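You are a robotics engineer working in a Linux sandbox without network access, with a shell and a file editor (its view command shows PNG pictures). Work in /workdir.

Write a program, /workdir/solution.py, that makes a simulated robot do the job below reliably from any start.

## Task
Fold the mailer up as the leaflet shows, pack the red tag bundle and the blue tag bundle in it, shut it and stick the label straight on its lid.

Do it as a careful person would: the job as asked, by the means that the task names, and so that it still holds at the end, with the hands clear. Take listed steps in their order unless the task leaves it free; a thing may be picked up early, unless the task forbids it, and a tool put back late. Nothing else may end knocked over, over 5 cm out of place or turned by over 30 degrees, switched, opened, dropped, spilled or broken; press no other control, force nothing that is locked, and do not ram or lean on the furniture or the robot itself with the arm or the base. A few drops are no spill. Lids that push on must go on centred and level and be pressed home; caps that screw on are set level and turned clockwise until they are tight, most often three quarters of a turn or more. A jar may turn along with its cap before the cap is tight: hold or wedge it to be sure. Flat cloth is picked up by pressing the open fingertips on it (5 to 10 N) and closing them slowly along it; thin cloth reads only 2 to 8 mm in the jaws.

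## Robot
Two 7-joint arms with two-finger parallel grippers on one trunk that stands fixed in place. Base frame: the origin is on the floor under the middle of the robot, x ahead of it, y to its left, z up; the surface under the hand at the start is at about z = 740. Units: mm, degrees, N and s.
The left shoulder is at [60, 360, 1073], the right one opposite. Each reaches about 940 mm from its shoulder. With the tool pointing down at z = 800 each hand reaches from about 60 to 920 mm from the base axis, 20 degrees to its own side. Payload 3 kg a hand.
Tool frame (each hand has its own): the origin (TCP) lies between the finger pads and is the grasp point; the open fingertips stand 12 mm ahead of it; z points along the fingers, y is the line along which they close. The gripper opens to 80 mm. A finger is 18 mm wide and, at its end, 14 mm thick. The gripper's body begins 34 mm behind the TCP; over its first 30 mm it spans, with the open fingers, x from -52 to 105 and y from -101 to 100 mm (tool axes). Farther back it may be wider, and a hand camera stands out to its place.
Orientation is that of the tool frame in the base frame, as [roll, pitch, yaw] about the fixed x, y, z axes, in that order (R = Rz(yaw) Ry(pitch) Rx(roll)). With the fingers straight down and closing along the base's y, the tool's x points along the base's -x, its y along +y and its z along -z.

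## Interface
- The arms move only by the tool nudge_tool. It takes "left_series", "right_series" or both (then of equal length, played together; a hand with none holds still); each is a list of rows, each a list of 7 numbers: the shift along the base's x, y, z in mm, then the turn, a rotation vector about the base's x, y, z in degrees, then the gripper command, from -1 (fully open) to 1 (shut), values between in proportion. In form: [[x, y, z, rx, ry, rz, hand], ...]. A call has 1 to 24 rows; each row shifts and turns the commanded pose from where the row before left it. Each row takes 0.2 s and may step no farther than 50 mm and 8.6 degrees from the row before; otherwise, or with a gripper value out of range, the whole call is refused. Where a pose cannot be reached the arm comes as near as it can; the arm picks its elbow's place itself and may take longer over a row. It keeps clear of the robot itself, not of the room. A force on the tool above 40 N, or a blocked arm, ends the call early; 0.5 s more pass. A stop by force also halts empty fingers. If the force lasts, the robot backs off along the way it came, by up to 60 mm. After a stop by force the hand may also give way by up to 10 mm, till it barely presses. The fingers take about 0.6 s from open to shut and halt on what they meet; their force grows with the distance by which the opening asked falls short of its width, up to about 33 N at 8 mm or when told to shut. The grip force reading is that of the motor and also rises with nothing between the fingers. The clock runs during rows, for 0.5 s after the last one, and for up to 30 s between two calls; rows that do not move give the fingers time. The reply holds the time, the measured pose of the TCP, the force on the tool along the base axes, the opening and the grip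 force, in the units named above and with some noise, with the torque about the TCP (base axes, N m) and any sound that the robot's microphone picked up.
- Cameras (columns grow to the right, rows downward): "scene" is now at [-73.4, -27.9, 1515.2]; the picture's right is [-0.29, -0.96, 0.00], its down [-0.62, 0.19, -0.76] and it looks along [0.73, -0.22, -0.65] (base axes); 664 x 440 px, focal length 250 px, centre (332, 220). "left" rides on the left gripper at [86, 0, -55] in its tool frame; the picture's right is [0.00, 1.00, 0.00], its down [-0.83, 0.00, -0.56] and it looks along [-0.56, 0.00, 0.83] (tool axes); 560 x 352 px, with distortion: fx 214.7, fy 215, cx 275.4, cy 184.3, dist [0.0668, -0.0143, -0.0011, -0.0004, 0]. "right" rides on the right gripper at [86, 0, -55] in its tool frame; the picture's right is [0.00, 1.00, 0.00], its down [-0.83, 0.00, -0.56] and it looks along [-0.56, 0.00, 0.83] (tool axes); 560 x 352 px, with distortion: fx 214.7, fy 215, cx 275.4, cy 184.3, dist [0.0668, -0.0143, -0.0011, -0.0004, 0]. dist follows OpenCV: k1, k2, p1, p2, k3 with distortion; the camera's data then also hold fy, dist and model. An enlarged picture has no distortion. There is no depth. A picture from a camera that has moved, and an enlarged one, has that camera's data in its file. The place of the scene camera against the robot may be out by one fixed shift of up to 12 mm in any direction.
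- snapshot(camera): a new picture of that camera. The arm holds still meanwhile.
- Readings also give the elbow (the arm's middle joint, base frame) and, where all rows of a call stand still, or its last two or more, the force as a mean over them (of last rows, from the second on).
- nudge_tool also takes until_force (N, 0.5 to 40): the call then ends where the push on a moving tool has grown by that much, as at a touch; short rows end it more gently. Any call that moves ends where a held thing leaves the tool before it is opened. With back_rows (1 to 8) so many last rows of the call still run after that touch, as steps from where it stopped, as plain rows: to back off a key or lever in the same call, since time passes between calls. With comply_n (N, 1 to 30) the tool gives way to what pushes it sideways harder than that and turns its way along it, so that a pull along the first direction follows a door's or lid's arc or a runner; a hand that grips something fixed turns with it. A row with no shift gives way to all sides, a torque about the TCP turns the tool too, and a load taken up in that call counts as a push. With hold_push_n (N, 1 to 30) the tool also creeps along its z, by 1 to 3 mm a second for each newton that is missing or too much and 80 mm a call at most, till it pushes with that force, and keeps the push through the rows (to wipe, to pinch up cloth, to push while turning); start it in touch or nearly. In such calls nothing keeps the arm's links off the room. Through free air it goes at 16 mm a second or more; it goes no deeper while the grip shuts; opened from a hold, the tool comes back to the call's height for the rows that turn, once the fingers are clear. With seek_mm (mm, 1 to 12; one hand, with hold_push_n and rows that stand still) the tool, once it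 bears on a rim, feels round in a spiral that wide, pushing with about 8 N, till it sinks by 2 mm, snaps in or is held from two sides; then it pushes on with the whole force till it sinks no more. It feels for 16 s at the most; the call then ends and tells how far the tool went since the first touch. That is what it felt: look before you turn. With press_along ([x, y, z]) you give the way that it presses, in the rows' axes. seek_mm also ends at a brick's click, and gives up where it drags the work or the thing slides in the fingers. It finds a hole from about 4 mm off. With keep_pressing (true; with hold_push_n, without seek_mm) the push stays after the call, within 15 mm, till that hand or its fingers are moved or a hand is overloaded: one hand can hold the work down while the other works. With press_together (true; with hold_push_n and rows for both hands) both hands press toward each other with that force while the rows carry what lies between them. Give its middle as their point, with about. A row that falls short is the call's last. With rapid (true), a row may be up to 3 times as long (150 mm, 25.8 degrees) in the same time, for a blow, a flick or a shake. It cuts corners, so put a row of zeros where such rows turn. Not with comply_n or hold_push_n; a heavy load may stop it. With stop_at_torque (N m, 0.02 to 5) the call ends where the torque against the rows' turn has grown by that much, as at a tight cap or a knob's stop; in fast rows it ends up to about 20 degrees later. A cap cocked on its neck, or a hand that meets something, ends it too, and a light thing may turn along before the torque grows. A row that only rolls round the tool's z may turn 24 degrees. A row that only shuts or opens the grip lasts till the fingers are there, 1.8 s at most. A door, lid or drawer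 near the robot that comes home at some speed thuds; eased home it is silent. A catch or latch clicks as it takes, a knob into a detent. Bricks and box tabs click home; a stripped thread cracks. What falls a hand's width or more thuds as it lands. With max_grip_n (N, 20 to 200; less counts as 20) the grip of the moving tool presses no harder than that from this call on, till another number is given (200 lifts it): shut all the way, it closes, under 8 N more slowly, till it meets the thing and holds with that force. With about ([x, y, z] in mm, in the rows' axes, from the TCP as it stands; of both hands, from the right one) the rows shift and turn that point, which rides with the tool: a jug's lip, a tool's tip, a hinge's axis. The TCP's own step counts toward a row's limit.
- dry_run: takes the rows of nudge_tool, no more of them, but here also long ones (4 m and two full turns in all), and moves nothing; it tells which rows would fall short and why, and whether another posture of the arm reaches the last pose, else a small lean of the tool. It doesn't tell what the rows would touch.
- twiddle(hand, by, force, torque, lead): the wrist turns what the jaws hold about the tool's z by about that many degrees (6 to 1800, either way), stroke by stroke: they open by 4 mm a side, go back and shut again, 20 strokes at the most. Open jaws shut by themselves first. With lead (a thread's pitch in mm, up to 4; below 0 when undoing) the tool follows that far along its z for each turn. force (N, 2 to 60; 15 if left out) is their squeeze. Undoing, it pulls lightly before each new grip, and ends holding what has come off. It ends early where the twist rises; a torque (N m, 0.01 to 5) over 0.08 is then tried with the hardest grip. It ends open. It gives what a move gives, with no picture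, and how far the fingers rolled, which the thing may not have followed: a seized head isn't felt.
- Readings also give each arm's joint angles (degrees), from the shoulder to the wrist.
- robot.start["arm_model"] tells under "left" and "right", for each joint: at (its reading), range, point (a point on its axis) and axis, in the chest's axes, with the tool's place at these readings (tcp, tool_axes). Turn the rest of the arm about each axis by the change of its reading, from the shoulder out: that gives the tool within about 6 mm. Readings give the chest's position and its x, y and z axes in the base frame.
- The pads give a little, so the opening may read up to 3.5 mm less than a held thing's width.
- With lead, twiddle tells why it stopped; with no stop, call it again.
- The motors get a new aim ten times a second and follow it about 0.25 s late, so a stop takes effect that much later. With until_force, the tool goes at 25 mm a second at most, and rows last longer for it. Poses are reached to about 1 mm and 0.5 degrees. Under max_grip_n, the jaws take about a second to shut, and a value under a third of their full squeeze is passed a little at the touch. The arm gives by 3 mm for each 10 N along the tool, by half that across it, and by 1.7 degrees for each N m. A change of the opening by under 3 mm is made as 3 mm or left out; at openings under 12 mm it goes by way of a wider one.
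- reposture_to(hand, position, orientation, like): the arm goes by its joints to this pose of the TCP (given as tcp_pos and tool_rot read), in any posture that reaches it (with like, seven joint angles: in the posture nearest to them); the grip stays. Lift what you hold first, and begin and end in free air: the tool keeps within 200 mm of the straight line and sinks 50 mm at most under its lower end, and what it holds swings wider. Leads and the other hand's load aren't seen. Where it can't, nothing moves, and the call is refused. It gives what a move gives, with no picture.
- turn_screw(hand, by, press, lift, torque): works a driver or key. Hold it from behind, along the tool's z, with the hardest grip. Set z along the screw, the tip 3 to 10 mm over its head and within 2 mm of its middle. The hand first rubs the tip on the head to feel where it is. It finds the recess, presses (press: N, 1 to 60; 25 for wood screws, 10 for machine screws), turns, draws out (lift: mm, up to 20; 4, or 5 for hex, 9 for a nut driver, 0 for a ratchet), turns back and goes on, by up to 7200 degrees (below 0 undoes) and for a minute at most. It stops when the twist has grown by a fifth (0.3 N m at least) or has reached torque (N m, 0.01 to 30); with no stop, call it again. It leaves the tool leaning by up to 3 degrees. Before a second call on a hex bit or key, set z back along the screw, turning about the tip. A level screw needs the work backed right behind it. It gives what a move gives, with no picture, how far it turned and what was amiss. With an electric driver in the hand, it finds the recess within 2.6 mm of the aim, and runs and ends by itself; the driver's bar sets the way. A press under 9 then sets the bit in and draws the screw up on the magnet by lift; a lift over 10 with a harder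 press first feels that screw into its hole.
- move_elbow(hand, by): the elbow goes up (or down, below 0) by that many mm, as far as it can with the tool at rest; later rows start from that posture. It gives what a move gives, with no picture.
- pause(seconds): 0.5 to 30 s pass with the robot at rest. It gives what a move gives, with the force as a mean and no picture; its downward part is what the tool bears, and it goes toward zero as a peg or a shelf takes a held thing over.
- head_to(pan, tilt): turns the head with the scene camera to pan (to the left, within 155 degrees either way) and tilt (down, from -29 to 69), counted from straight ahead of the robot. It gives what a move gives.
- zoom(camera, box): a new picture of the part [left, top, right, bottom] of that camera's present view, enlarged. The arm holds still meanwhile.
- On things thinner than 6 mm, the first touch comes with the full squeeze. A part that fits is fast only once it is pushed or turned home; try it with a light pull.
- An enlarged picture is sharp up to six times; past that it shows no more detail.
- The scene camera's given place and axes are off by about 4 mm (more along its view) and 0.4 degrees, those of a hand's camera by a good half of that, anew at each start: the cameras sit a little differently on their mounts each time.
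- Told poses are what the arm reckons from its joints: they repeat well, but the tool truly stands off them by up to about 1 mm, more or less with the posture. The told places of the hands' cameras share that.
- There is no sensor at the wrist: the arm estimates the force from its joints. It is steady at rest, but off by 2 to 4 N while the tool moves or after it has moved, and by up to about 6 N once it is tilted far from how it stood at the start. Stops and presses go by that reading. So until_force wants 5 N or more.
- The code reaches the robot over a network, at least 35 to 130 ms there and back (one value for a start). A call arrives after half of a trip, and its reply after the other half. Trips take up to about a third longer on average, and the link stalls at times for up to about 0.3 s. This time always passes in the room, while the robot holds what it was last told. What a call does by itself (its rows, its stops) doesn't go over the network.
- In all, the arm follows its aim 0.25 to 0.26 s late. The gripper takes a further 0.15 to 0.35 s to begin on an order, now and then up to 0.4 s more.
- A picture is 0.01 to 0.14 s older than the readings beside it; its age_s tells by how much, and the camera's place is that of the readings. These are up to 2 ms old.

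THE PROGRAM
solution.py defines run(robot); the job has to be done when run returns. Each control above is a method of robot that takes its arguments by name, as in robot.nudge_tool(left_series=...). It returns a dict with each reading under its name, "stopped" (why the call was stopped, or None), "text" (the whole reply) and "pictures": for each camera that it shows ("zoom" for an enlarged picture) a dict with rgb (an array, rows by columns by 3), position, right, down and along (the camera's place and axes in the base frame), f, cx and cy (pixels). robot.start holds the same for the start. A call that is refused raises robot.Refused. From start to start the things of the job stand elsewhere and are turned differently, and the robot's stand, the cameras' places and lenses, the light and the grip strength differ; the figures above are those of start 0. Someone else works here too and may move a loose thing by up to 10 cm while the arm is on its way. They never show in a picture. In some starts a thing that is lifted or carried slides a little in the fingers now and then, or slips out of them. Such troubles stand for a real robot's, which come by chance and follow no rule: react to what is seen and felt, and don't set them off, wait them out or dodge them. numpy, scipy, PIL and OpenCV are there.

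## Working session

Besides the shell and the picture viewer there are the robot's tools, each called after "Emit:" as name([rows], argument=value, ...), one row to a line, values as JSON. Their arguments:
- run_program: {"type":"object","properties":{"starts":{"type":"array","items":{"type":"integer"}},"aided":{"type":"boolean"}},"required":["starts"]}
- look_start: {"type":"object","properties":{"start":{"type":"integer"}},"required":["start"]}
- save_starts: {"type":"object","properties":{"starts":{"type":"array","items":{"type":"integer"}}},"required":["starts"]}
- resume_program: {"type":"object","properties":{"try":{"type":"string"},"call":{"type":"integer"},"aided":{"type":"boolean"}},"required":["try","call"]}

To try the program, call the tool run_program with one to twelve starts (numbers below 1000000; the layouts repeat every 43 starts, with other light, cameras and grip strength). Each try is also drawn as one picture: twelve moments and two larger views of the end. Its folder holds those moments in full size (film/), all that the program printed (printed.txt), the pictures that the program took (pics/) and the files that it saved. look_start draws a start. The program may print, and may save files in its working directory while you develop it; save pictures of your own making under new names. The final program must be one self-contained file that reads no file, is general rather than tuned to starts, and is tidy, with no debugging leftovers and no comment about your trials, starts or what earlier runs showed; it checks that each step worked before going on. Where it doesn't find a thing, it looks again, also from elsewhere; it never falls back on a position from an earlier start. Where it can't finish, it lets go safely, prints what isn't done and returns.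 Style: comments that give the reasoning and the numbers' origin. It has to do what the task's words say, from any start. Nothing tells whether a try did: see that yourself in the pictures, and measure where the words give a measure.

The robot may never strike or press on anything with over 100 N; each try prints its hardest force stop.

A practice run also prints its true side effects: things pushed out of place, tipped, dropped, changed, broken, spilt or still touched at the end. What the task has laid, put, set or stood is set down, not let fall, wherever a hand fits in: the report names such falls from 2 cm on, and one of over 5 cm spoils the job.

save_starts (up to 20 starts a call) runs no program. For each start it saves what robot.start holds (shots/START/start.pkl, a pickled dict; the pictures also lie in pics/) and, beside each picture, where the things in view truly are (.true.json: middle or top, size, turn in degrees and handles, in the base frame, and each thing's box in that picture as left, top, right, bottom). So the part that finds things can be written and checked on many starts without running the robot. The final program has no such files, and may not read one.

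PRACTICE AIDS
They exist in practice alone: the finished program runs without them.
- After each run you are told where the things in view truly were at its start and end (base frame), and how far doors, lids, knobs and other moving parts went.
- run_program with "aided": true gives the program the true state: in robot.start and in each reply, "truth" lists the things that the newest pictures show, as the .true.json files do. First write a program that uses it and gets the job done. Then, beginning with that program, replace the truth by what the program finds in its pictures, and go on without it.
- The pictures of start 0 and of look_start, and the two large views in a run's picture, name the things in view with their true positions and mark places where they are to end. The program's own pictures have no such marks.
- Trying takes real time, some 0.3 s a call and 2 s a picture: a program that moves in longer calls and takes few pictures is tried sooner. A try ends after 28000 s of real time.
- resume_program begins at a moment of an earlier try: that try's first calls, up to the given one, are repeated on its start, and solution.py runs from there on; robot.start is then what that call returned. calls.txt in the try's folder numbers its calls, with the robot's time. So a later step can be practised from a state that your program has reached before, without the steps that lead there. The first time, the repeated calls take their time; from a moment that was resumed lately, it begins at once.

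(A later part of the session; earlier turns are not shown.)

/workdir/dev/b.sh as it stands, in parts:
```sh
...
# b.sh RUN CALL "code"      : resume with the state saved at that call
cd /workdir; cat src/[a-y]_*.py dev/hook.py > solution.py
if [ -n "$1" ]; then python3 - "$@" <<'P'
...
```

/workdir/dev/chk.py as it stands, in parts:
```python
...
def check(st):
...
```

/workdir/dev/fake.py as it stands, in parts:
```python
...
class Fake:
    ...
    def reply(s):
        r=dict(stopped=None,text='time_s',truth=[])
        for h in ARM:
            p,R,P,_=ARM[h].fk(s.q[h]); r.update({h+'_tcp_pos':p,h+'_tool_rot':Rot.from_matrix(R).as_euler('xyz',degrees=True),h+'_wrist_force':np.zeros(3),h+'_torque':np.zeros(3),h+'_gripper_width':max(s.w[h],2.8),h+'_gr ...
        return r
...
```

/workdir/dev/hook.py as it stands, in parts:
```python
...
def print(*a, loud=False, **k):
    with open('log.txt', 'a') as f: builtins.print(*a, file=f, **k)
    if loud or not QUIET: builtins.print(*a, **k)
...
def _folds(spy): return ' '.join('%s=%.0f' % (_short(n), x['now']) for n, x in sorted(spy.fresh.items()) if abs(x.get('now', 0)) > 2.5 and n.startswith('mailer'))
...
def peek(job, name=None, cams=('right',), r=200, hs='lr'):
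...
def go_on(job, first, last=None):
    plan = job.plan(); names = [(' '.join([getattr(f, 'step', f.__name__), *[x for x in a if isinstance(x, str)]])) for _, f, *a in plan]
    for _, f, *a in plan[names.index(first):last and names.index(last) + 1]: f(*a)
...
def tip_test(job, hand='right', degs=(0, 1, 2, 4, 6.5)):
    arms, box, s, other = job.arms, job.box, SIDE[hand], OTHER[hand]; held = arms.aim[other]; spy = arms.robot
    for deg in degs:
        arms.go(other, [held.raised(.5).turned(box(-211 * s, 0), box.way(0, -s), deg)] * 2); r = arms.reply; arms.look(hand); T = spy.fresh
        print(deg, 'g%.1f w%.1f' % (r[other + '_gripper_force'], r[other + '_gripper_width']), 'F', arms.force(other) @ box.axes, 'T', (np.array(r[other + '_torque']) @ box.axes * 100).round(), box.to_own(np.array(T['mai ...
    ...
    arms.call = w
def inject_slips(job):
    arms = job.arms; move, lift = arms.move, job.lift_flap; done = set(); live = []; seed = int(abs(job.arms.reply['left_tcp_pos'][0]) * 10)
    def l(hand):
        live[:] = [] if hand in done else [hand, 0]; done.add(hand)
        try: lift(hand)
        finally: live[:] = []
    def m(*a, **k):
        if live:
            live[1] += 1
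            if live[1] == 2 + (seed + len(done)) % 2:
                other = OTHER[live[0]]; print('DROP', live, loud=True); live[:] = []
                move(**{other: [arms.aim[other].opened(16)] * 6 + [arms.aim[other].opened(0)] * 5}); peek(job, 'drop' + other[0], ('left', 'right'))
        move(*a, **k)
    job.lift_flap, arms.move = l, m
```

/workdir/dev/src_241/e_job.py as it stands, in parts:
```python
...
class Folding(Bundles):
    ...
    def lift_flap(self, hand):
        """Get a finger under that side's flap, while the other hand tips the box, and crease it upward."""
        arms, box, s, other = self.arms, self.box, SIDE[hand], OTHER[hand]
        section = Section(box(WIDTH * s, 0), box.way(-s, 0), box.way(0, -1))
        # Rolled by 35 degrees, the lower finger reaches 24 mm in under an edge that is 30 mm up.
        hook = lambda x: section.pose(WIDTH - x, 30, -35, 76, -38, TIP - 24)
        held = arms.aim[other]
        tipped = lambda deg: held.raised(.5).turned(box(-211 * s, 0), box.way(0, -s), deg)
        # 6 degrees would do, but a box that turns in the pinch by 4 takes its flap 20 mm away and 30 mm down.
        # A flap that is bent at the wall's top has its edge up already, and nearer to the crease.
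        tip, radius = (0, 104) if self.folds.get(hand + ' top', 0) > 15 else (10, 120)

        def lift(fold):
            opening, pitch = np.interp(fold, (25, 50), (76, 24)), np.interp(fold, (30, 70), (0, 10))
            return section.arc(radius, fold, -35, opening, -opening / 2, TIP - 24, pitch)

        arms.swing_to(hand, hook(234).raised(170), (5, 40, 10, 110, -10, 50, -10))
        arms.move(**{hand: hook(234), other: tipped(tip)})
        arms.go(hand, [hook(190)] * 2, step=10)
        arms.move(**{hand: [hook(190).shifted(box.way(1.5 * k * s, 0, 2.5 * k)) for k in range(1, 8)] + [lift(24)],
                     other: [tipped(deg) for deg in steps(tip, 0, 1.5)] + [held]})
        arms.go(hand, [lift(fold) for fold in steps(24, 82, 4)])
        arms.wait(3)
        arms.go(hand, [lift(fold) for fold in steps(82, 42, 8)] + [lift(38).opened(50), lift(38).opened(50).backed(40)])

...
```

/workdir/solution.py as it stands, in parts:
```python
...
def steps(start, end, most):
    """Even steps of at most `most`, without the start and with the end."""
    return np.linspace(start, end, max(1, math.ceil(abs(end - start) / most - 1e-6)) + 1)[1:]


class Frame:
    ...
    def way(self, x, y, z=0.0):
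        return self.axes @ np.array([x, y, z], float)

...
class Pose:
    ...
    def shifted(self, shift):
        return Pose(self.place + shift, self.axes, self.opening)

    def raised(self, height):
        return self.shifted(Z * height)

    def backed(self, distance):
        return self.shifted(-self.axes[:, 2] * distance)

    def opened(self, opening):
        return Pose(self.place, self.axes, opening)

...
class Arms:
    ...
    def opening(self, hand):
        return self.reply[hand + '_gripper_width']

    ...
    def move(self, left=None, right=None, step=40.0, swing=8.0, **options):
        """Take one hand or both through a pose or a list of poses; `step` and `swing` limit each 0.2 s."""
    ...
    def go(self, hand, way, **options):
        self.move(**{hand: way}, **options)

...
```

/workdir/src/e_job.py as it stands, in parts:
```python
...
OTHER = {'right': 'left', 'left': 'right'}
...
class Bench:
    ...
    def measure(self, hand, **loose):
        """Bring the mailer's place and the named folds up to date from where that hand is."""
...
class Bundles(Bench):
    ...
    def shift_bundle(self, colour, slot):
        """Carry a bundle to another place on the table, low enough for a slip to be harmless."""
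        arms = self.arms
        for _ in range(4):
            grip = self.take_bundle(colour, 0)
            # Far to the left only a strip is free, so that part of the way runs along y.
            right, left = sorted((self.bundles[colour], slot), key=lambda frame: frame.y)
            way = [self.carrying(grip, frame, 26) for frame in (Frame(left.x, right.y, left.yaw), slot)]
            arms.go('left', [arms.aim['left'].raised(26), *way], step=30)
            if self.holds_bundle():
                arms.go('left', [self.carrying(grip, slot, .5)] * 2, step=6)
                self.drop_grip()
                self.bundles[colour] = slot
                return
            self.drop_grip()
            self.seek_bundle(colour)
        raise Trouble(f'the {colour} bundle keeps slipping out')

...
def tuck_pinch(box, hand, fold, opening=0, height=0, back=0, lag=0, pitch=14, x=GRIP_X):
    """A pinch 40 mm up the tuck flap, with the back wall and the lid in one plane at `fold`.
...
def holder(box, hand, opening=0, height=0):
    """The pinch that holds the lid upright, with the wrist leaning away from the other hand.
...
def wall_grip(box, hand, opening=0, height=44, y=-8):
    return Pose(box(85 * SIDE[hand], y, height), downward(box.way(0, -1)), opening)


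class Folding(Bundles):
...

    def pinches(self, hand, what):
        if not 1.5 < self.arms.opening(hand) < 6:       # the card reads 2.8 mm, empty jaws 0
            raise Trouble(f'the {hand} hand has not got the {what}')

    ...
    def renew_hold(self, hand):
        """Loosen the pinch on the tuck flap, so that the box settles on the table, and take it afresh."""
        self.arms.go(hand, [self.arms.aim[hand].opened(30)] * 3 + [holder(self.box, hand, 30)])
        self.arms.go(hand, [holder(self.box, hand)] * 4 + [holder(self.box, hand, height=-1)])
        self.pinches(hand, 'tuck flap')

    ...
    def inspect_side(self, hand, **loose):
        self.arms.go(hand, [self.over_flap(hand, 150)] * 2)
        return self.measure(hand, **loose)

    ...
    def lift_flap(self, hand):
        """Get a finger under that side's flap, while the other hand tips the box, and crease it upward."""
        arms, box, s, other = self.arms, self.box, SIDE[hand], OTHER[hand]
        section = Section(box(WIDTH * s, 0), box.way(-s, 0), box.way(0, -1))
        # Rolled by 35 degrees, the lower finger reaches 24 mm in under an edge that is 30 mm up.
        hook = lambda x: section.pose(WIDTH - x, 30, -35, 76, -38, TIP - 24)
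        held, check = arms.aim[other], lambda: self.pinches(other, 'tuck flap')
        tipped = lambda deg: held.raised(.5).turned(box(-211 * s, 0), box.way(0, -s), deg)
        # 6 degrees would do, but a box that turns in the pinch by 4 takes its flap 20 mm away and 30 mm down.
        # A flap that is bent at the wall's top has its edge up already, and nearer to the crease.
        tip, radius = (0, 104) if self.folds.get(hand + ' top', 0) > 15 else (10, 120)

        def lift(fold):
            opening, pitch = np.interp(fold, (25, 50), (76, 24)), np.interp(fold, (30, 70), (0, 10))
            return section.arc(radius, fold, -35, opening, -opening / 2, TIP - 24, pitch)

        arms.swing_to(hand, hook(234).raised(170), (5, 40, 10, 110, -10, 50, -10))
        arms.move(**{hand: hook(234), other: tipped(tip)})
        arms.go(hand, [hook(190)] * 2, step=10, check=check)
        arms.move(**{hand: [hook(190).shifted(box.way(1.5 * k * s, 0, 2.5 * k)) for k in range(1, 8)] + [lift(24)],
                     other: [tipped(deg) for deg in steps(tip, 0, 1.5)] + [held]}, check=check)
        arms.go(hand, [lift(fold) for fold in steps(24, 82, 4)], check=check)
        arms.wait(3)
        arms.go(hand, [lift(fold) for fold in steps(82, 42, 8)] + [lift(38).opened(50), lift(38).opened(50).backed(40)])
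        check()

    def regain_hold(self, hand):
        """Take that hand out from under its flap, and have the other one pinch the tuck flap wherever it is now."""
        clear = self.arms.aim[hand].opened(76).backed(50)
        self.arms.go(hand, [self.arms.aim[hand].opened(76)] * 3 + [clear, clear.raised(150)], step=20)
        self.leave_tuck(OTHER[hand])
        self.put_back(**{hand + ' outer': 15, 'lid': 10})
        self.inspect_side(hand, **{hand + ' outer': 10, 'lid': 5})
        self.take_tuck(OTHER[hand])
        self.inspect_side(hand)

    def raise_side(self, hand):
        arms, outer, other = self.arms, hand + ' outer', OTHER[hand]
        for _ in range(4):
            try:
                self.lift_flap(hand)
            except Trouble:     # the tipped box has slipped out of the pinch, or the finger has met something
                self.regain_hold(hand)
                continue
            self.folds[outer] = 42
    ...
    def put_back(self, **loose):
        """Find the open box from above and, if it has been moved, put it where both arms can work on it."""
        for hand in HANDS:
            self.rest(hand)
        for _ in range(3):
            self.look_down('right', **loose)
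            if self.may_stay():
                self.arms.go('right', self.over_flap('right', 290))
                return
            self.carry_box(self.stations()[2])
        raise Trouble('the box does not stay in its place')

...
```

```bash
cd /workdir; cp dev/src_241/e_job.py src/e_job.py; python3 - <<'P'
p='src/e_job.py'; s=open(p).read()
def rep(a,b):
    global s
    assert s.count(a)==1,a
    s=s.replace(a,b)
rep('''    def pinches(self, hand, what):
        if not 1.5 < self.arms.opening(hand) < 6:       # the card reads 2.8 mm, empty jaws 0
            raise''','''    def has_card(self, hand):
        return 1.5 < self.arms.opening(hand) < 6        # the card reads 2.8 mm, empty jaws 0

    def pinches(self, hand, what):
        if not self.has_card(hand):
            raise''')
rep('''        """Get a finger under that side's flap, while the other hand tips the box, and crease it upward."""
''','''        """Get a finger under that side's flap, while the other hand tips the box, and crease it upward.

        Tells whether the box stayed in the other hand's pinch for that.
        """
''')
rep('''        held = arms.aim[other]
''','''        held, check = arms.aim[other], lambda: self.pinches(other, 'tuck flap')
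''')
rep('''        arms.go(hand, [hook(190)] * 2, step=10)
        arms.move(**{hand: [hook(190).shifted(box.way(1.5 * k * s, 0, 2.5 * k)) for k in range(1, 8)] + [lift(24)],
                     other: [tipped(deg) for deg in steps(tip, 0, 1.5)] + [held]})
        arms.go(hand, [lift(fold) for fold in steps(24, 82, 4)])
''','''        try:
            arms.go(hand, [hook(190)] * 2, step=10, check=check)
            arms.move(**{hand: [hook(190).shifted(box.way(1.5 * k * s, 0, 2.5 * k)) for k in range(1, 8)] + [lift(24)],
                         other: [tipped(deg) for deg in steps(tip, 0, 1.5)] + [held]}, check=check)
            check()
        except Trouble:
            if self.has_card(other):
                raise
            self.regain_hold(other, [hook(234), hook(234).raised(170)])
            return False
        arms.go(hand, [lift(fold) for fold in steps(24, 82, 4)], check=check)
''')
rep('''lift(38).opened(50).backed(40)])
''','''lift(38).opened(50).backed(40)])
        return True

    def regain_hold(self, hand, way_out):
        """Pinch the tuck flap again; only then does the other hand leave by `way_out`, or the box would topple."""
        arms, other = self.arms, OTHER[hand]
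        at = lambda *rest, **options: tuck_pinch(self.box, hand, *rest, pitch=25, **options)
        if 'right inner' not in self.folds:     # with no side wall to hold it, the back wall springs out
            self.folds['back'] = 79
        arms.go(hand, [at(90, 76, back=65)] * 4)
        self.measure(hand, back=6, **{other + ' outer': 10})
        fold = self.folds['back'] + self.folds['lid'] * 2 / 3       # the lid's crease is a third of the way up
        arms.go(hand, [at(fold, 76, back=65), at(fold, 76, 1)] + [at(fold, 0, 1)] * 5, step=20)
        self.pinches(hand, 'tuck flap')
        arms.go(other, way_out, step=20)
        arms.go(hand, [at(fold, 0, -1), holder(self.box, hand, height=-1)], step=8)
        self.folds.update(back=90, lid=0)
        self.inspect_side(other, **{other + ' outer': 10})
        self.renew_hold(hand)
        self.measure(other)
''')
rep('''        for _ in range(3):
            self.lift_flap(hand)
''','''        for _ in range(4):
            if not self.lift_flap(hand):
                continue
''')
open(p,'w').write(s)
p='dev/hook.py'; s=open(p).read()
i=s.index('def inject_slips')
s=s[:i]+'''def inject_slips(job):
    arms = job.arms; move, lift = arms.move, job.lift_flap; live = []; seed = int(abs(job.arms.reply['left_tcp_pos'][0]) * 10)
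    done = {'right'} if seed % 5 < 2 else set()
    def l(hand):
        live[:] = [] if hand in done else [hand, 0]; done.add(hand)
        try: r = lift(hand); print('LIFT', hand, r, loud=True); return r
        finally: live[:] = []
    def m(*a, **k):
        if live:
            live[1] += 1
            if live[1] == 2 + ((seed + len(done)) % 3 > 0):
                other = OTHER[live[0]]; print('DROP', live, loud=True); live[:] = []
                move(**{other: [arms.aim[other].opened(16)] * 6 + [arms.aim[other].opened(0)] * 5}); peek(job, 'drop' + other[0], ('left', 'right'))
        move(*a, **k)
    job.lift_flap, arms.move = l, m
'''
open(p,'w').write(s)
P
diff dev/src_241/e_job.py src/e_job.py; awk 'length>120' src/*.py; dev/b.sh; tail -3 runs/242_start543/solution.py
cat >> solution.py <<'P'
def MAIN(job):
    inject_slips(job)
    go_on(job, 'survey', 'lock_side left')
    job.arms.go('left', wall_grip(job.box, 'left', 24, 90)); job.inspect_side('left')
    print('DONE', _folds(job.arms.robot), loud=True)
P
python3 -m py_compile solution.py
```

```text
379a380,382
>     def has_card(self, hand):
>         return 1.5 < self.arms.opening(hand) < 6        # the card reads 2.8 mm, empty jaws 0
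> 
381c384
<         if not 1.5 < self.arms.opening(hand) < 6:       # the card reads 2.8 mm, empty jaws 0
---
>         if not self.has_card(hand):
665c668,671
<         """Get a finger under that side's flap, while the other hand tips the box, and crease it upward."""
---
>         """Get a finger under that side's flap, while the other hand tips the box, and crease it upward.
> 
>         Tells whether the box stayed in the other hand's pinch for that.
>         """
670c676
<         held = arms.aim[other]
---
>         held, check = arms.aim[other], lambda: self.pinches(other, 'tuck flap')
682,685c688,698
<         arms.go(hand, [hook(190)] * 2, step=10)
<         arms.move(**{hand: [hook(190).shifted(box.way(1.5 * k * s, 0, 2.5 * k)) for k in range(1, 8)] + [lift(24)],
<                      other: [tipped(deg) for deg in steps(tip, 0, 1.5)] + [held]})
<         arms.go(hand, [lift(fold) for fold in steps(24, 82, 4)])
---
>         try:
>             arms.go(hand, [hook(190)] * 2, step=10, check=check)
>             arms.move(**{hand: [hook(190).shifted(box.way(1.5 * k * s, 0, 2.5 * k)) for k in range(1, 8)] + [lift(24)],
>                          other: [tipped(deg) for deg in steps(tip, 0, 1.5)] + [held]}, check=check)
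>             check()
>         except Trouble:
>             if self.has_card(other):
>                 raise
>             self.regain_hold(other, [hook(234), hook(234).raised(170)])
>             return False
>         arms.go(hand, [lift(fold) for fold in steps(24, 82, 4)], check=check)
687a701,719
>         return True
> 
>     def regain_hold(self, hand, way_out):
>         """Pinch the tuck flap again; only then does the other hand leave by `way_out`, or the box would topple."""
>         arms, other = self.arms, OTHER[hand]
>         at = lambda *rest, **options: tuck_pinch(self.box, hand, *rest, pitch=25, **options)
>         if 'right inner' not in self.folds:     # with no side wall to hold it, the back wall springs out
>             self.folds['back'] = 79
>         arms.go(hand, [at(90, 76, back=65)] * 4)
>         self.measure(hand, back=6, **{other + ' outer': 10})
>         fold = self.folds['back'] + self.folds['lid'] * 2 / 3       # the lid's crease is a third of the way up
>         arms.go(hand, [at(fold, 76, back=65), at(fold, 76, 1)] + [at(fold, 0, 1)] * 5, step=20)
>         self.pinches(hand, 'tuck flap')
>         arms.go(other, way_out, step=20)
>         arms.go(hand, [at(fold, 0, -1), holder(self.box, hand, height=-1)], step=8)
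>         self.folds.update(back=90, lid=0)
>         self.inspect_side(other, **{other + ' outer': 10})
>         self.renew_hold(hand)
>         self.measure(other)
691,692c723,725
<         for _ in range(3):
<             self.lift_flap(hand)
---
>         for _ in range(4):
>             if not self.lift_flap(hand):
>                 continue
    job.lift_flap, arms.move = l, m
def MAIN(job):
    inject_slips(job); go_on(job, 'survey', 'lock_side left'); peek(job, 'end', ('left', 'right')); print('DONE', _folds(job.arms.robot), loud=True)
```

Emit:
run_program(starts=[544,545,546,547,548,549,550,551,552,555], aided=true)

```text
start 544: the program ran to its end; ended at 294 s after 155 calls; force stops 0; side effects: none; picture: runs/243_start544/film.png
truly, at the start (base frame, mm): mailer middle [503.0, -114.0, 741.0], turned -146.0 degrees; red tag bundle middle [615.0, 179.0, 748.0], turned 125.0 degrees; mailer inside top [505.0, -117.0, 743.0], turned -146.0 degrees; blue tag bundle middle [448.0, 304.0, 748.0], turned 102.0 degrees; label middle [506.0, -463.0, 815.0], turned -108.0 degrees; mailer right lid wing middle [514.0, -305.0, 741.0], turned to 0.0 degrees (shut 90.0, open 0.0); label feeder middle [545.0, -475.0, 777.0], turned -108.0 degrees; mailer right back ear middle [458.0, -242.0, 741.0], turned to 0.0 degrees (shut 90.0, open 0.0); mailer lid middle [595.0, -250.0, 741.0], turned to -0.0 degrees (shut 90.0, open 0.0); mailer tuck flap middle [638.0, -314.0, 741.0], turned to -0.0 degrees (shut 90.0, open 0.0); mailer back wall middle [549.0, -183.0, 741.0], turned to -0.0 degrees (shut 90.0, open 0.0); mailer right outer wall middle [406.0, -180.0, 741.0], turned to -0.0 degrees (shut 90.0, open 0.0); mailer right wall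 top middle [380.0, -198.0, 741.0], turned to 0.0 degrees (shut 90.0, open 0.0); mailer right inner wall middle [354.0, -215.0, 741.0], turned to 0.0 degrees (shut 90.0, open 0.0); mailer left lid wing middle [676.0, -195.0, 741.0], turned to 0.0 degrees (shut 90.0, open 0.0); mailer left back ear middle [638.0, -121.0, 741.0], turned to 0.0 degrees (shut 90.0, open 0.0)
truly, at the end (base frame, mm): mailer middle [558.0, 28.0, 741.0], turned -59.0 degrees; red tag bundle middle [704.0, 420.0, 748.0], turned -180.0 degrees; mailer inside top [561.0, 30.0, 743.0], turned -59.0 degrees; blue tag bundle middle [703.0, 340.0, 748.0], turned 180.0 degrees; label middle [506.0, -463.0, 815.0], turned -108.0 degrees; mailer left lid wing middle [569.0, 149.0, 846.0], turned to 0.1 degrees (shut 90.0, open 0.0); mailer tuck flap middle [614.0, 62.0, 923.0], turned to -3.3 degrees (shut 90.0, open 0.0); mailer right inner wall middle [637.0, -103.0, 806.0], turned to 0.4 degrees (shut 90.0, open 0.0); mailer right lid wing middle [670.0, -18.0, 847.0], turned to -1.3 degrees (shut 90.0, open 0.0); mailer right wall top middle [626.0, -85.0, 784.0], turned to 0.3 degrees (shut 90.0, open 0.0); mailer lid middle [619.0, 65.0, 846.0], turned to 29.6 degrees (shut 90.0, open 0.0); mailer right outer wall middle [614.0, -65.0, 762.0], turned to 44.6 degrees (shut 90.0, open 0.0); mailer left back ear middle [557.0, 155.0, 766.0], turned to -0.9 degrees (shut 90.0, open 0.0); mailer right back ear middle [641.0, -26.0, 776.0], turned to 79.1 degrees (shut 90.0, open 0.0); mailer right front ear middle [575.0, -66.0, 771.0], turned to 79.8 degrees (shut 90.0, open 0.0); mailer back wall middle [614.0, 62.0, 768.0], turned to 66.0 degrees (shut 90.0, open 0.0)
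truly, parts that move: mailer right lid wing turns from 90 (shut) to 0 (open) degrees: 0 at the start, -1.4 to 0.1 on the way, -1.3 at the end; mailer right back ear turns from 90 (shut) to 0 (open) degrees: 0 at the start, -6.7 to 138.1 on the way, 79.1 at the end; mailer lid turns from 90 (shut) to 0 (open) degrees: -0 at the start, -0.6 to 54.5 on the way, 29.6 at the end; mailer tuck flap turns from 90 (shut) to 0 (open) degrees: -0 at the start, -16.3 to 9 on the way, -3.3 at the end; mailer back wall turns from 90 (shut) to 0 (open) degrees: -0 at the start, -0 to 88.8 on the way, 66 at the end; mailer right outer wall turns from 90 (shut) to 0 (open) degrees: -0 at the start, -5.1 to 91.1 on the way, 44.6 at the end; mailer right wall top turns from 90 (shut) to 0 (open) degrees: 0 at the start, -2.2 to 5.4 on the way, 0.3 at the end; mailer right inner wall turns from 90 (shut) to 0 (open) degrees: 0 at the start, -1.8 to 4.6 on the way, 0.4 at the end
DROP ['right', 3]
LIFT right True
TROUBLE 152 the left hand has not got the tuck flap [('go_on', 2000), ('raise_side', 1457), ('renew_hold', 1325), ('pinches', 1111)]
left [-49.7  51.9 201.9] [-1.1  0.3  1.2] 0.0 [ 29.   3.  -4. 142.  46.  19. -77.]
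right [259.4  24.2 170. ] [-2.4 -0.6  0.8] 55.7 [-14.  34.  38. 103. -26.  52. -82.]

start 545: the program ran to its end; ended at 459 s after 231 calls; force stops 0; side effects: order box flap is still touched; picture: runs/243_start545/film.png
truly, at the start (base frame, mm): mailer middle [576.0, -16.0, 741.0], turned -60.0 degrees; red tag bundle middle [516.0, 302.0, 748.0], turned 23.0 degrees; mailer inside top [580.0, -14.0, 743.0], turned -60.0 degrees; blue tag bundle middle [661.0, 292.0, 748.0], turned -96.0 degrees; label middle [725.0, -357.0, 815.0], turned -51.0 degrees; mailer left inner wall middle [487.0, 141.0, 741.0], turned to 0.0 degrees (shut 90.0, open 0.0); head plate middle [640.0, 447.0, 758.0], turned 0.0 degrees; mailer left back ear middle [593.0, 119.0, 741.0], turned to 0.0 degrees (shut 90.0, open 0.0); mailer left wall top middle [503.0, 114.0, 741.0], turned to 0.0 degrees (shut 90.0, open 0.0); mailer left lid wing middle [671.0, 151.0, 741.0], turned to 0.0 degrees (shut 90.0, open 0.0); mailer left outer wall middle [518.0, 86.0, 741.0], turned to -0.0 degrees (shut 90.0, open 0.0); plate rest middle [640.0, 486.0, 746.0], turned -90.0 degrees; mailer right front ear middle [559.0, -150.0, 741.0], turned to -0.0 degrees (shut 90.0, open 0.0); mailer right inner wall middle [665.0, -172.0, 741.0], turned to 0.0 degrees (shut 90.0, open 0.0); mailer right wall top middle [650.0, -145.0, 741.0], turned to 0.0 degrees (shut 90.0, open 0.0); label feeder middle [757.0, -332.0, 777.0], turned -51.0 degrees
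truly, at the end (base frame, mm): mailer middle [620.0, -76.0, 742.0], turned -109.0 degrees; red tag bundle middle [486.0, 486.0, 748.0], turned -90.0 degrees; mailer inside top [624.0, -77.0, 743.0], turned -109.0 degrees; blue tag bundle middle [486.0, 379.0, 748.0], turned -90.0 degrees; label middle [725.0, -357.0, 815.0], turned -51.0 degrees; mailer tuck flap middle [663.0, -90.0, 928.0], turned to -3.3 degrees (shut 90.0, open 0.0); mailer right lid wing middle [636.0, -185.0, 852.0], turned to -1.2 degrees (shut 90.0, open 0.0); mailer left lid wing middle [699.0, 1.0, 852.0], turned to -1.4 degrees (shut 90.0, open 0.0); mailer lid middle [667.0, -92.0, 851.0], turned to 4.4 degrees (shut 90.0, open 0.0); mailer left wall top middle [648.0, 5.0, 799.0], turned to 88.3 degrees (shut 90.0, open 0.0); mailer left outer wall middle [649.0, 8.0, 770.0], turned to 89.5 degrees (shut 90.0, open 0.0); mailer right wall top middle [593.0, -157.0, 799.0], turned to 89.8 degrees (shut 90.0, open 0.0); mailer left inner wall middle [646.0, 1.0, 771.0], turned to 91.0 degrees (shut 90.0, open 0.0); mailer left front ear middle [619.0, 15.0, 769.0], turned to 89.5 degrees (shut 90.0, open 0.0); mailer left back ear middle [676.0, -5.0, 769.0], turned to 89.5 degrees (shut 90.0, open 0.0); mailer right back ear middle [622.0, -166.0, 769.0], turned to 89.5 degrees (shut 90.0, open 0.0)
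truly, parts that move: mailer left inner wall turns from 90 (shut) to 0 (open) degrees: 0 at the start, -3.1 to 109.3 on the way, 91 at the end; mailer left back ear turns from 90 (shut) to 0 (open) degrees: 0 at the start, -1.1 to 137 on the way, 89.5 at the end; mailer left wall top turns from 90 (shut) to 0 (open) degrees: 0 at the start, -3.7 to 99.4 on the way, 88.3 at the end; mailer left lid wing turns from 90 (shut) to 0 (open) degrees: 0 at the start, -2 to 0.1 on the way, -1.4 at the end; mailer left outer wall turns from 90 (shut) to 0 (open) degrees: -0 at the start, -7.4 to 90.5 on the way, 89.5 at the end; mailer right front ear turns from 90 (shut) to 0 (open) degrees: -0 at the start, -56.6 to 145.4 on the way, 89.5 at the end; mailer right inner wall turns from 90 (shut) to 0 (open) degrees: 0 at the start, -2 to 100.8 on the way, 89.5 at the end; mailer right wall top turns from 90 (shut) to 0 (open) degrees: 0 at the start, -2.4 to 95.9 on the way, 89.8 at the end
DROP ['right', 2]
LIFT right False
LIFT right True
DROP ['left', 3]
LIFT left False
LIFT left True
DONE LBE=90 LFE=90 LIW=91 LOW=90 LWT=88 L=4 RBE=90 RWT=90 TF=-3

start 546: the program ran to its end; ended at 566 s after 280 calls; force stops 3, the hardest at 40 N; side effects: order box flap is still touched; picture: runs/243_start546/film.png
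truly, at the start (base frame, mm): mailer middle [413.0, -104.0, 741.0], turned -43.0 degrees; red tag bundle middle [339.0, 216.0, 748.0], turned -159.0 degrees; mailer inside top [416.0, -101.0, 743.0], turned -43.0 degrees; blue tag bundle middle [463.0, 331.0, 748.0], turned -8.0 degrees; label middle [497.0, -407.0, 815.0], turned -81.0 degrees; label feeder middle [537.0, -401.0, 777.0], turned -81.0 degrees; mailer right inner wall middle [544.0, -228.0, 741.0], turned to 0.0 degrees (shut 90.0, open 0.0); mailer right wall top middle [521.0, -206.0, 741.0], turned to 0.0 degrees (shut 90.0, open 0.0); mailer right front ear middle [436.0, -238.0, 741.0], turned to -0.0 degrees (shut 90.0, open 0.0); mailer right outer wall middle [498.0, -185.0, 741.0], turned to -0.0 degrees (shut 90.0, open 0.0); mailer right back ear middle [548.0, -120.0, 741.0], turned to 0.0 degrees (shut 90.0, open 0.0); mailer tuck flap middle [579.0, 71.0, 741.0], turned to -0.0 degrees (shut 90.0, open 0.0); mailer left lid wing middle [455.0, 82.0, 741.0], turned to 0.0 degrees (shut 90.0, open 0.0); mailer front wall middle [357.0, -164.0, 741.0], turned to 0.0 degrees (shut 90.0, open 0.0); mailer lid middle [526.0, 15.0, 741.0], turned to -0.0 degrees (shut 90.0, open 0.0); mailer leaflet middle [771.0, 5.0, 873.0], turned -91.0 degrees
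truly, at the end (base frame, mm): mailer middle [488.0, -69.0, 742.0], turned -111.0 degrees; red tag bundle middle [562.0, 339.0, 748.0], turned -180.0 degrees; mailer inside top [491.0, -70.0, 743.0], turned -111.0 degrees; blue tag bundle middle [565.0, 420.0, 748.0], turned 0.0 degrees; label middle [497.0, -407.0, 815.0], turned -81.0 degrees; mailer tuck flap middle [534.0, -86.0, 928.0], turned to -0.9 degrees (shut 90.0, open 0.0); mailer right lid wing middle [502.0, -179.0, 852.0], turned to -1.1 degrees (shut 90.0, open 0.0); mailer lid middle [536.0, -87.0, 851.0], turned to 1.9 degrees (shut 90.0, open 0.0); mailer left lid wing middle [571.0, 4.0, 852.0], turned to -1.1 degrees (shut 90.0, open 0.0); mailer left wall top middle [518.0, 11.0, 798.0], turned to 90.9 degrees (shut 90.0, open 0.0); mailer left outer wall middle [519.0, 14.0, 770.0], turned to 89.5 degrees (shut 90.0, open 0.0); mailer left inner wall middle [517.0, 8.0, 770.0], turned to 88.4 degrees (shut 90.0, open 0.0); mailer right wall top middle [458.0, -148.0, 798.0], turned to 91.7 degrees (shut 90.0, open 0.0); mailer left front ear middle [489.0, 22.0, 769.0], turned to 89.5 degrees (shut 90.0, open 0.0); mailer left back ear middle [546.0, 0.0, 769.0], turned to 89.5 degrees (shut 90.0, open 0.0); mailer right back ear middle [486.0, -159.0, 769.0], turned to 89.5 degrees (shut 90.0, open 0.0)
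truly, parts that move: mailer right inner wall turns from 90 (shut) to 0 (open) degrees: 0 at the start, -2.3 to 111.9 on the way, 87.6 at the end; mailer right wall top turns from 90 (shut) to 0 (open) degrees: 0 at the start, -2.8 to 98 on the way, 91.7 at the end; mailer right front ear turns from 90 (shut) to 0 (open) degrees: -0 at the start, -68.4 to 148.3 on the way, 89.5 at the end; mailer right outer wall turns from 90 (shut) to 0 (open) degrees: -0 at the start, -6 to 90.4 on the way, 89.5 at the end; mailer right back ear turns from 90 (shut) to 0 (open) degrees: 0 at the start, -7.2 to 139.7 on the way, 89.5 at the end; mailer tuck flap turns from 90 (shut) to 0 (open) degrees: -0 at the start, -15.5 to 8.5 on the way, -0.9 at the end; mailer left lid wing turns from 90 (shut) to 0 (open) degrees: 0 at the start, -1.1 to 0.1 on the way, -1.1 at the end; mailer front wall turns from 90 (shut) to 0 (open) degrees: 0 at the start, -0.1 to 160.1 on the way, 89.5 at the end
DROP ['right', 2]
LIFT right False
LIFT right True
   !207 row 8 (right hand): F passed its limit at 40 N (the readings are from after the stop); 
   !208 row 4 (right hand): F passed its limit at 40 N (the readings are from after the stop); 
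DROP ['left', 3]
LIFT left False
LIFT left True
DONE LBE=90 LFE=90 LIW=88 LOW=90 LWT=91 RBE=90 RWT=92

start 547: the program ran to its end; ended at 510 s after 263 calls; force stops 0; side effects: order box flap is still touched; picture: runs/243_start547/film.png
truly, at the start (base frame, mm): mailer middle [608.0, -137.0, 741.0], turned 46.0 degrees; red tag bundle middle [538.0, 344.0, 748.0], turned -116.0 degrees; mailer inside top [606.0, -135.0, 743.0], turned 46.0 degrees; blue tag bundle middle [716.0, 241.0, 748.0], turned -28.0 degrees; label middle [608.0, -414.0, 815.0], turned -101.0 degrees; mailer left front ear middle [590.0, -272.0, 741.0], turned to -0.0 degrees (shut 90.0, open 0.0); label feeder middle [648.0, -422.0, 777.0], turned -101.0 degrees; mailer left outer wall middle [527.0, -221.0, 741.0], turned to -0.0 degrees (shut 90.0, open 0.0); mailer left wall top middle [504.0, -244.0, 741.0], turned to 0.0 degrees (shut 90.0, open 0.0); mailer front wall middle [667.0, -195.0, 741.0], turned to 0.0 degrees (shut 90.0, open 0.0); mailer left inner wall middle [482.0, -266.0, 741.0], turned to 0.0 degrees (shut 90.0, open 0.0); mailer left back ear middle [475.0, -158.0, 741.0], turned to 0.0 degrees (shut 90.0, open 0.0); mailer right lid wing middle [560.0, 47.0, 741.0], turned to 0.0 degrees (shut 90.0, open 0.0); head plate middle [590.0, 497.0, 758.0], turned 0.0 degrees; mailer back wall middle [549.0, -79.0, 741.0], turned to -0.0 degrees (shut 90.0, open 0.0); mailer right front ear middle [742.0, -117.0, 741.0], turned to -0.0 degrees (shut 90.0, open 0.0)
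truly, at the end (base frame, mm): mailer middle [590.0, -68.0, 742.0], turned -111.0 degrees; red tag bundle middle [435.0, 494.0, 748.0], turned -90.0 degrees; mailer inside top [594.0, -69.0, 743.0], turned -111.0 degrees; blue tag bundle middle [436.0, 383.0, 748.0], turned -90.0 degrees; label middle [608.0, -414.0, 815.0], turned -101.0 degrees; mailer tuck flap middle [636.0, -84.0, 928.0], turned to -1.4 degrees (shut 90.0, open 0.0); mailer right lid wing middle [604.0, -177.0, 852.0], turned to -1.2 degrees (shut 90.0, open 0.0); mailer left lid wing middle [674.0, 5.0, 852.0], turned to -1.3 degrees (shut 90.0, open 0.0); mailer lid middle [638.0, -86.0, 851.0], turned to 2.5 degrees (shut 90.0, open 0.0); mailer left wall top middle [621.0, 12.0, 799.0], turned to 91.1 degrees (shut 90.0, open 0.0); mailer left outer wall middle [622.0, 15.0, 770.0], turned to 89.5 degrees (shut 90.0, open 0.0); mailer left inner wall middle [619.0, 8.0, 770.0], turned to 88.2 degrees (shut 90.0, open 0.0); mailer right wall top middle [560.0, -147.0, 799.0], turned to 89.9 degrees (shut 90.0, open 0.0); mailer left front ear middle [592.0, 23.0, 769.0], turned to 89.5 degrees (shut 90.0, open 0.0); mailer left back ear middle [649.0, 1.0, 769.0], turned to 89.5 degrees (shut 90.0, open 0.0); mailer right back ear middle [588.0, -158.0, 769.0], turned to 89.5 degrees (shut 90.0, open 0.0)
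truly, parts that move: mailer left front ear turns from 90 (shut) to 0 (open) degrees: -0 at the start, -72.9 to 153.8 on the way, 89.5 at the end; mailer left outer wall turns from 90 (shut) to 0 (open) degrees: -0 at the start, -5 to 90.4 on the way, 89.5 at the end; mailer left wall top turns from 90 (shut) to 0 (open) degrees: 0 at the start, -1.6 to 99.4 on the way, 91.1 at the end; mailer front wall turns from 90 (shut) to 0 (open) degrees: 0 at the start, 0 to 161.2 on the way, 90.1 at the end; mailer left inner wall turns from 90 (shut) to 0 (open) degrees: 0 at the start, -1.3 to 111 on the way, 88.2 at the end; mailer left back ear turns from 90 (shut) to 0 (open) degrees: 0 at the start, -1.2 to 143 on the way, 89.5 at the end; mailer right lid wing turns from 90 (shut) to 0 (open) degrees: 0 at the start, -1.3 to 0.1 on the way, -1.2 at the end; mailer back wall turns from 90 (shut) to 0 (open) degrees: -0 at the start, -0 to 90.2 on the way, 90.1 at the end
DROP ['right', 2]
LIFT right False
LIFT right True
DROP ['left', 3]
LIFT left False
LIFT left True
DONE LBE=90 LFE=90 LIW=88 LOW=90 LWT=91 RBE=90 RWT=90

start 548: the program ran to its end; ended at 515 s after 263 calls; force stops 3, the hardest at 56 N; side effects: order box flap is still touched; order box left inner is still touched; picture: runs/243_start548/film.png
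truly, at the start (base frame, mm): mailer middle [653.0, -91.0, 741.0], turned 39.0 degrees; red tag bundle middle [558.0, 207.0, 748.0], turned -74.0 degrees; mailer inside top [650.0, -88.0, 743.0], turned 39.0 degrees; blue tag bundle middle [763.0, 221.0, 748.0], turned -38.0 degrees; label middle [772.0, -404.0, 815.0], turned -94.0 degrees; mailer right lid wing middle [627.0, 99.0, 741.0], turned to 0.0 degrees (shut 90.0, open 0.0); mailer tuck flap middle [502.0, 97.0, 741.0], turned to -0.0 degrees (shut 90.0, open 0.0); head plate middle [640.0, 397.0, 758.0], turned 0.0 degrees; mailer left front ear middle [618.0, -222.0, 741.0], turned to -0.0 degrees (shut 90.0, open 0.0); mailer left inner wall middle [512.0, -203.0, 741.0], turned to 0.0 degrees (shut 90.0, open 0.0); mailer lid middle [551.0, 37.0, 741.0], turned to -0.0 degrees (shut 90.0, open 0.0); mailer left wall top middle [536.0, -184.0, 741.0], turned to 0.0 degrees (shut 90.0, open 0.0); plate rest middle [640.0, 436.0, 746.0], turned -90.0 degrees; mailer left outer wall middle [561.0, -164.0, 741.0], turned to -0.0 degrees (shut 90.0, open 0.0); mailer right back ear middle [687.0, 40.0, 741.0], turned to 0.0 degrees (shut 90.0, open 0.0); stripper plate middle [640.0, 475.0, 756.0], turned 0.0 degrees
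truly, at the end (base frame, mm): mailer middle [581.0, -103.0, 749.0], turned -99.0 degrees; red tag bundle middle [486.0, 489.0, 748.0], turned -90.0 degrees; mailer inside top [585.0, -103.0, 750.0], turned -99.0 degrees; blue tag bundle middle [487.0, 375.0, 748.0], turned -90.0 degrees; label middle [772.0, -404.0, 815.0], turned -94.0 degrees; mailer left inner wall middle [597.0, -14.0, 834.0], turned to 3.4 degrees (shut 90.0, open 0.0); mailer left wall top middle [596.0, -12.0, 803.0], turned to 4.3 degrees (shut 90.0, open 0.0); mailer tuck flap middle [618.0, -95.0, 932.0], turned to -8.9 degrees (shut 90.0, open 0.0); mailer left outer wall middle [595.0, -14.0, 771.0], turned to 90.0 degrees (shut 90.0, open 0.0); mailer left front ear middle [564.0, -12.0, 771.0], turned to 89.5 degrees (shut 90.0, open 0.0); mailer right lid wing middle [614.0, -199.0, 864.0], turned to -1.3 degrees (shut 90.0, open 0.0); mailer left lid wing middle [661.0, -27.0, 855.0], turned to -84.9 degrees (shut 90.0, open 0.0); mailer left back ear middle [626.0, -22.0, 770.0], turned to 89.5 degrees (shut 90.0, open 0.0); mailer lid middle [629.0, -102.0, 856.0], turned to 15.4 degrees (shut 90.0, open 0.0); mailer right wall top middle [570.0, -183.0, 812.0], turned to 88.4 degrees (shut 90.0, open 0.0); mailer front wall middle [528.0, -93.0, 778.0], turned to 88.2 degrees (shut 90.0, open 0.0)
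truly, parts that move: mailer right lid wing turns from 90 (shut) to 0 (open) degrees: 0 at the start, -1.3 to 0.1 on the way, -1.3 at the end; mailer tuck flap turns from 90 (shut) to 0 (open) degrees: -0 at the start, -16.2 to 9.3 on the way, -8.9 at the end; mailer left front ear turns from 90 (shut) to 0 (open) degrees: -0 at the start, -71.5 to 149.4 on the way, 89.5 at the end; mailer left inner wall turns from 90 (shut) to 0 (open) degrees: 0 at the start, -14.3 to 7.3 on the way, 3.4 at the end; mailer lid turns from 90 (shut) to 0 (open) degrees: -0 at the start, -1 to 31.1 on the way, 15.4 at the end; mailer left wall top turns from 90 (shut) to 0 (open) degrees: 0 at the start, -11.2 to 8.1 on the way, 4.3 at the end; mailer left outer wall turns from 90 (shut) to 0 (open) degrees: -0 at the start, -9 to 90.4 on the way, 90 at the end; mailer right back ear turns from 90 (shut) to 0 (open) degrees: 0 at the start, -7.6 to 143 on the way, 89.5 at the end
LIFT right True
DROP ['left', 3]
LIFT left True
LIFT left True
   !258 row 23 (left hand): F passed its limit at 56 N (the readings are from after the stop); 
   !259 row 5 (left hand): F passed its limit at 56 N (the readings are from after the stop); 
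   !260 row 6 (left hand): F passed its limit at 51 N (the readings are from after the stop); 
TROUBLE 260 the left and right hand stopped: stopped in row 6 (left hand): the force on the tool passed its limit at 51 N (the readings are from after the stop); the commanded pose is now the measured one [('go_on', 2000), ('roll_side', 1491), ('g', 1950), ('m', 2159)]
left [-99.4  -8.1 100.5] [ 0.6  3.2 -1.5] 48.7 [ 18.  30.  14. 118.   3.  24.   9.]
right [ 81.2  70.3 207.4] [-0.5 -8.6  4.1] 4.0 [ 20.  10.  -2. 130.  41.  29. -88.]

start 549: the program ran to its end; ended at 369 s after 192 calls; force stops 0; side effects: none; picture: runs/243_start549/film.png
truly, at the start (base frame, mm): mailer middle [642.0, 30.0, 741.0], turned 157.0 degrees; red tag bundle middle [541.0, 202.0, 748.0], turned -155.0 degrees; mailer inside top [641.0, 26.0, 743.0], turned 157.0 degrees; blue tag bundle middle [670.0, 255.0, 748.0], turned 73.0 degrees; label middle [650.0, -345.0, 815.0], turned -120.0 degrees; mailer right front ear middle [575.0, 147.0, 741.0], turned to -0.0 degrees (shut 90.0, open 0.0); mailer right inner wall middle [477.0, 101.0, 741.0], turned to 0.0 degrees (shut 90.0, open 0.0); mailer right wall top middle [506.0, 88.0, 741.0], turned to 0.0 degrees (shut 90.0, open 0.0); mailer right outer wall middle [535.0, 76.0, 741.0], turned to -0.0 degrees (shut 90.0, open 0.0); label feeder middle [685.0, -365.0, 777.0], turned -120.0 degrees; mailer front wall middle [675.0, 105.0, 741.0], turned to 0.0 degrees (shut 90.0, open 0.0); mailer right back ear middle [511.0, -2.0, 741.0], turned to 0.0 degrees (shut 90.0, open 0.0); mailer tuck flap middle [547.0, -191.0, 741.0], turned to -0.0 degrees (shut 90.0, open 0.0); mailer left lid wing middle [667.0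, -160.0, 741.0], turned to 0.0 degrees (shut 90.0, open 0.0); mailer lid middle [578.0, -121.0, 741.0], turned to -0.0 degrees (shut 90.0, open 0.0); head plate middle [590.0, 497.0, 758.0], turned 0.0 degrees
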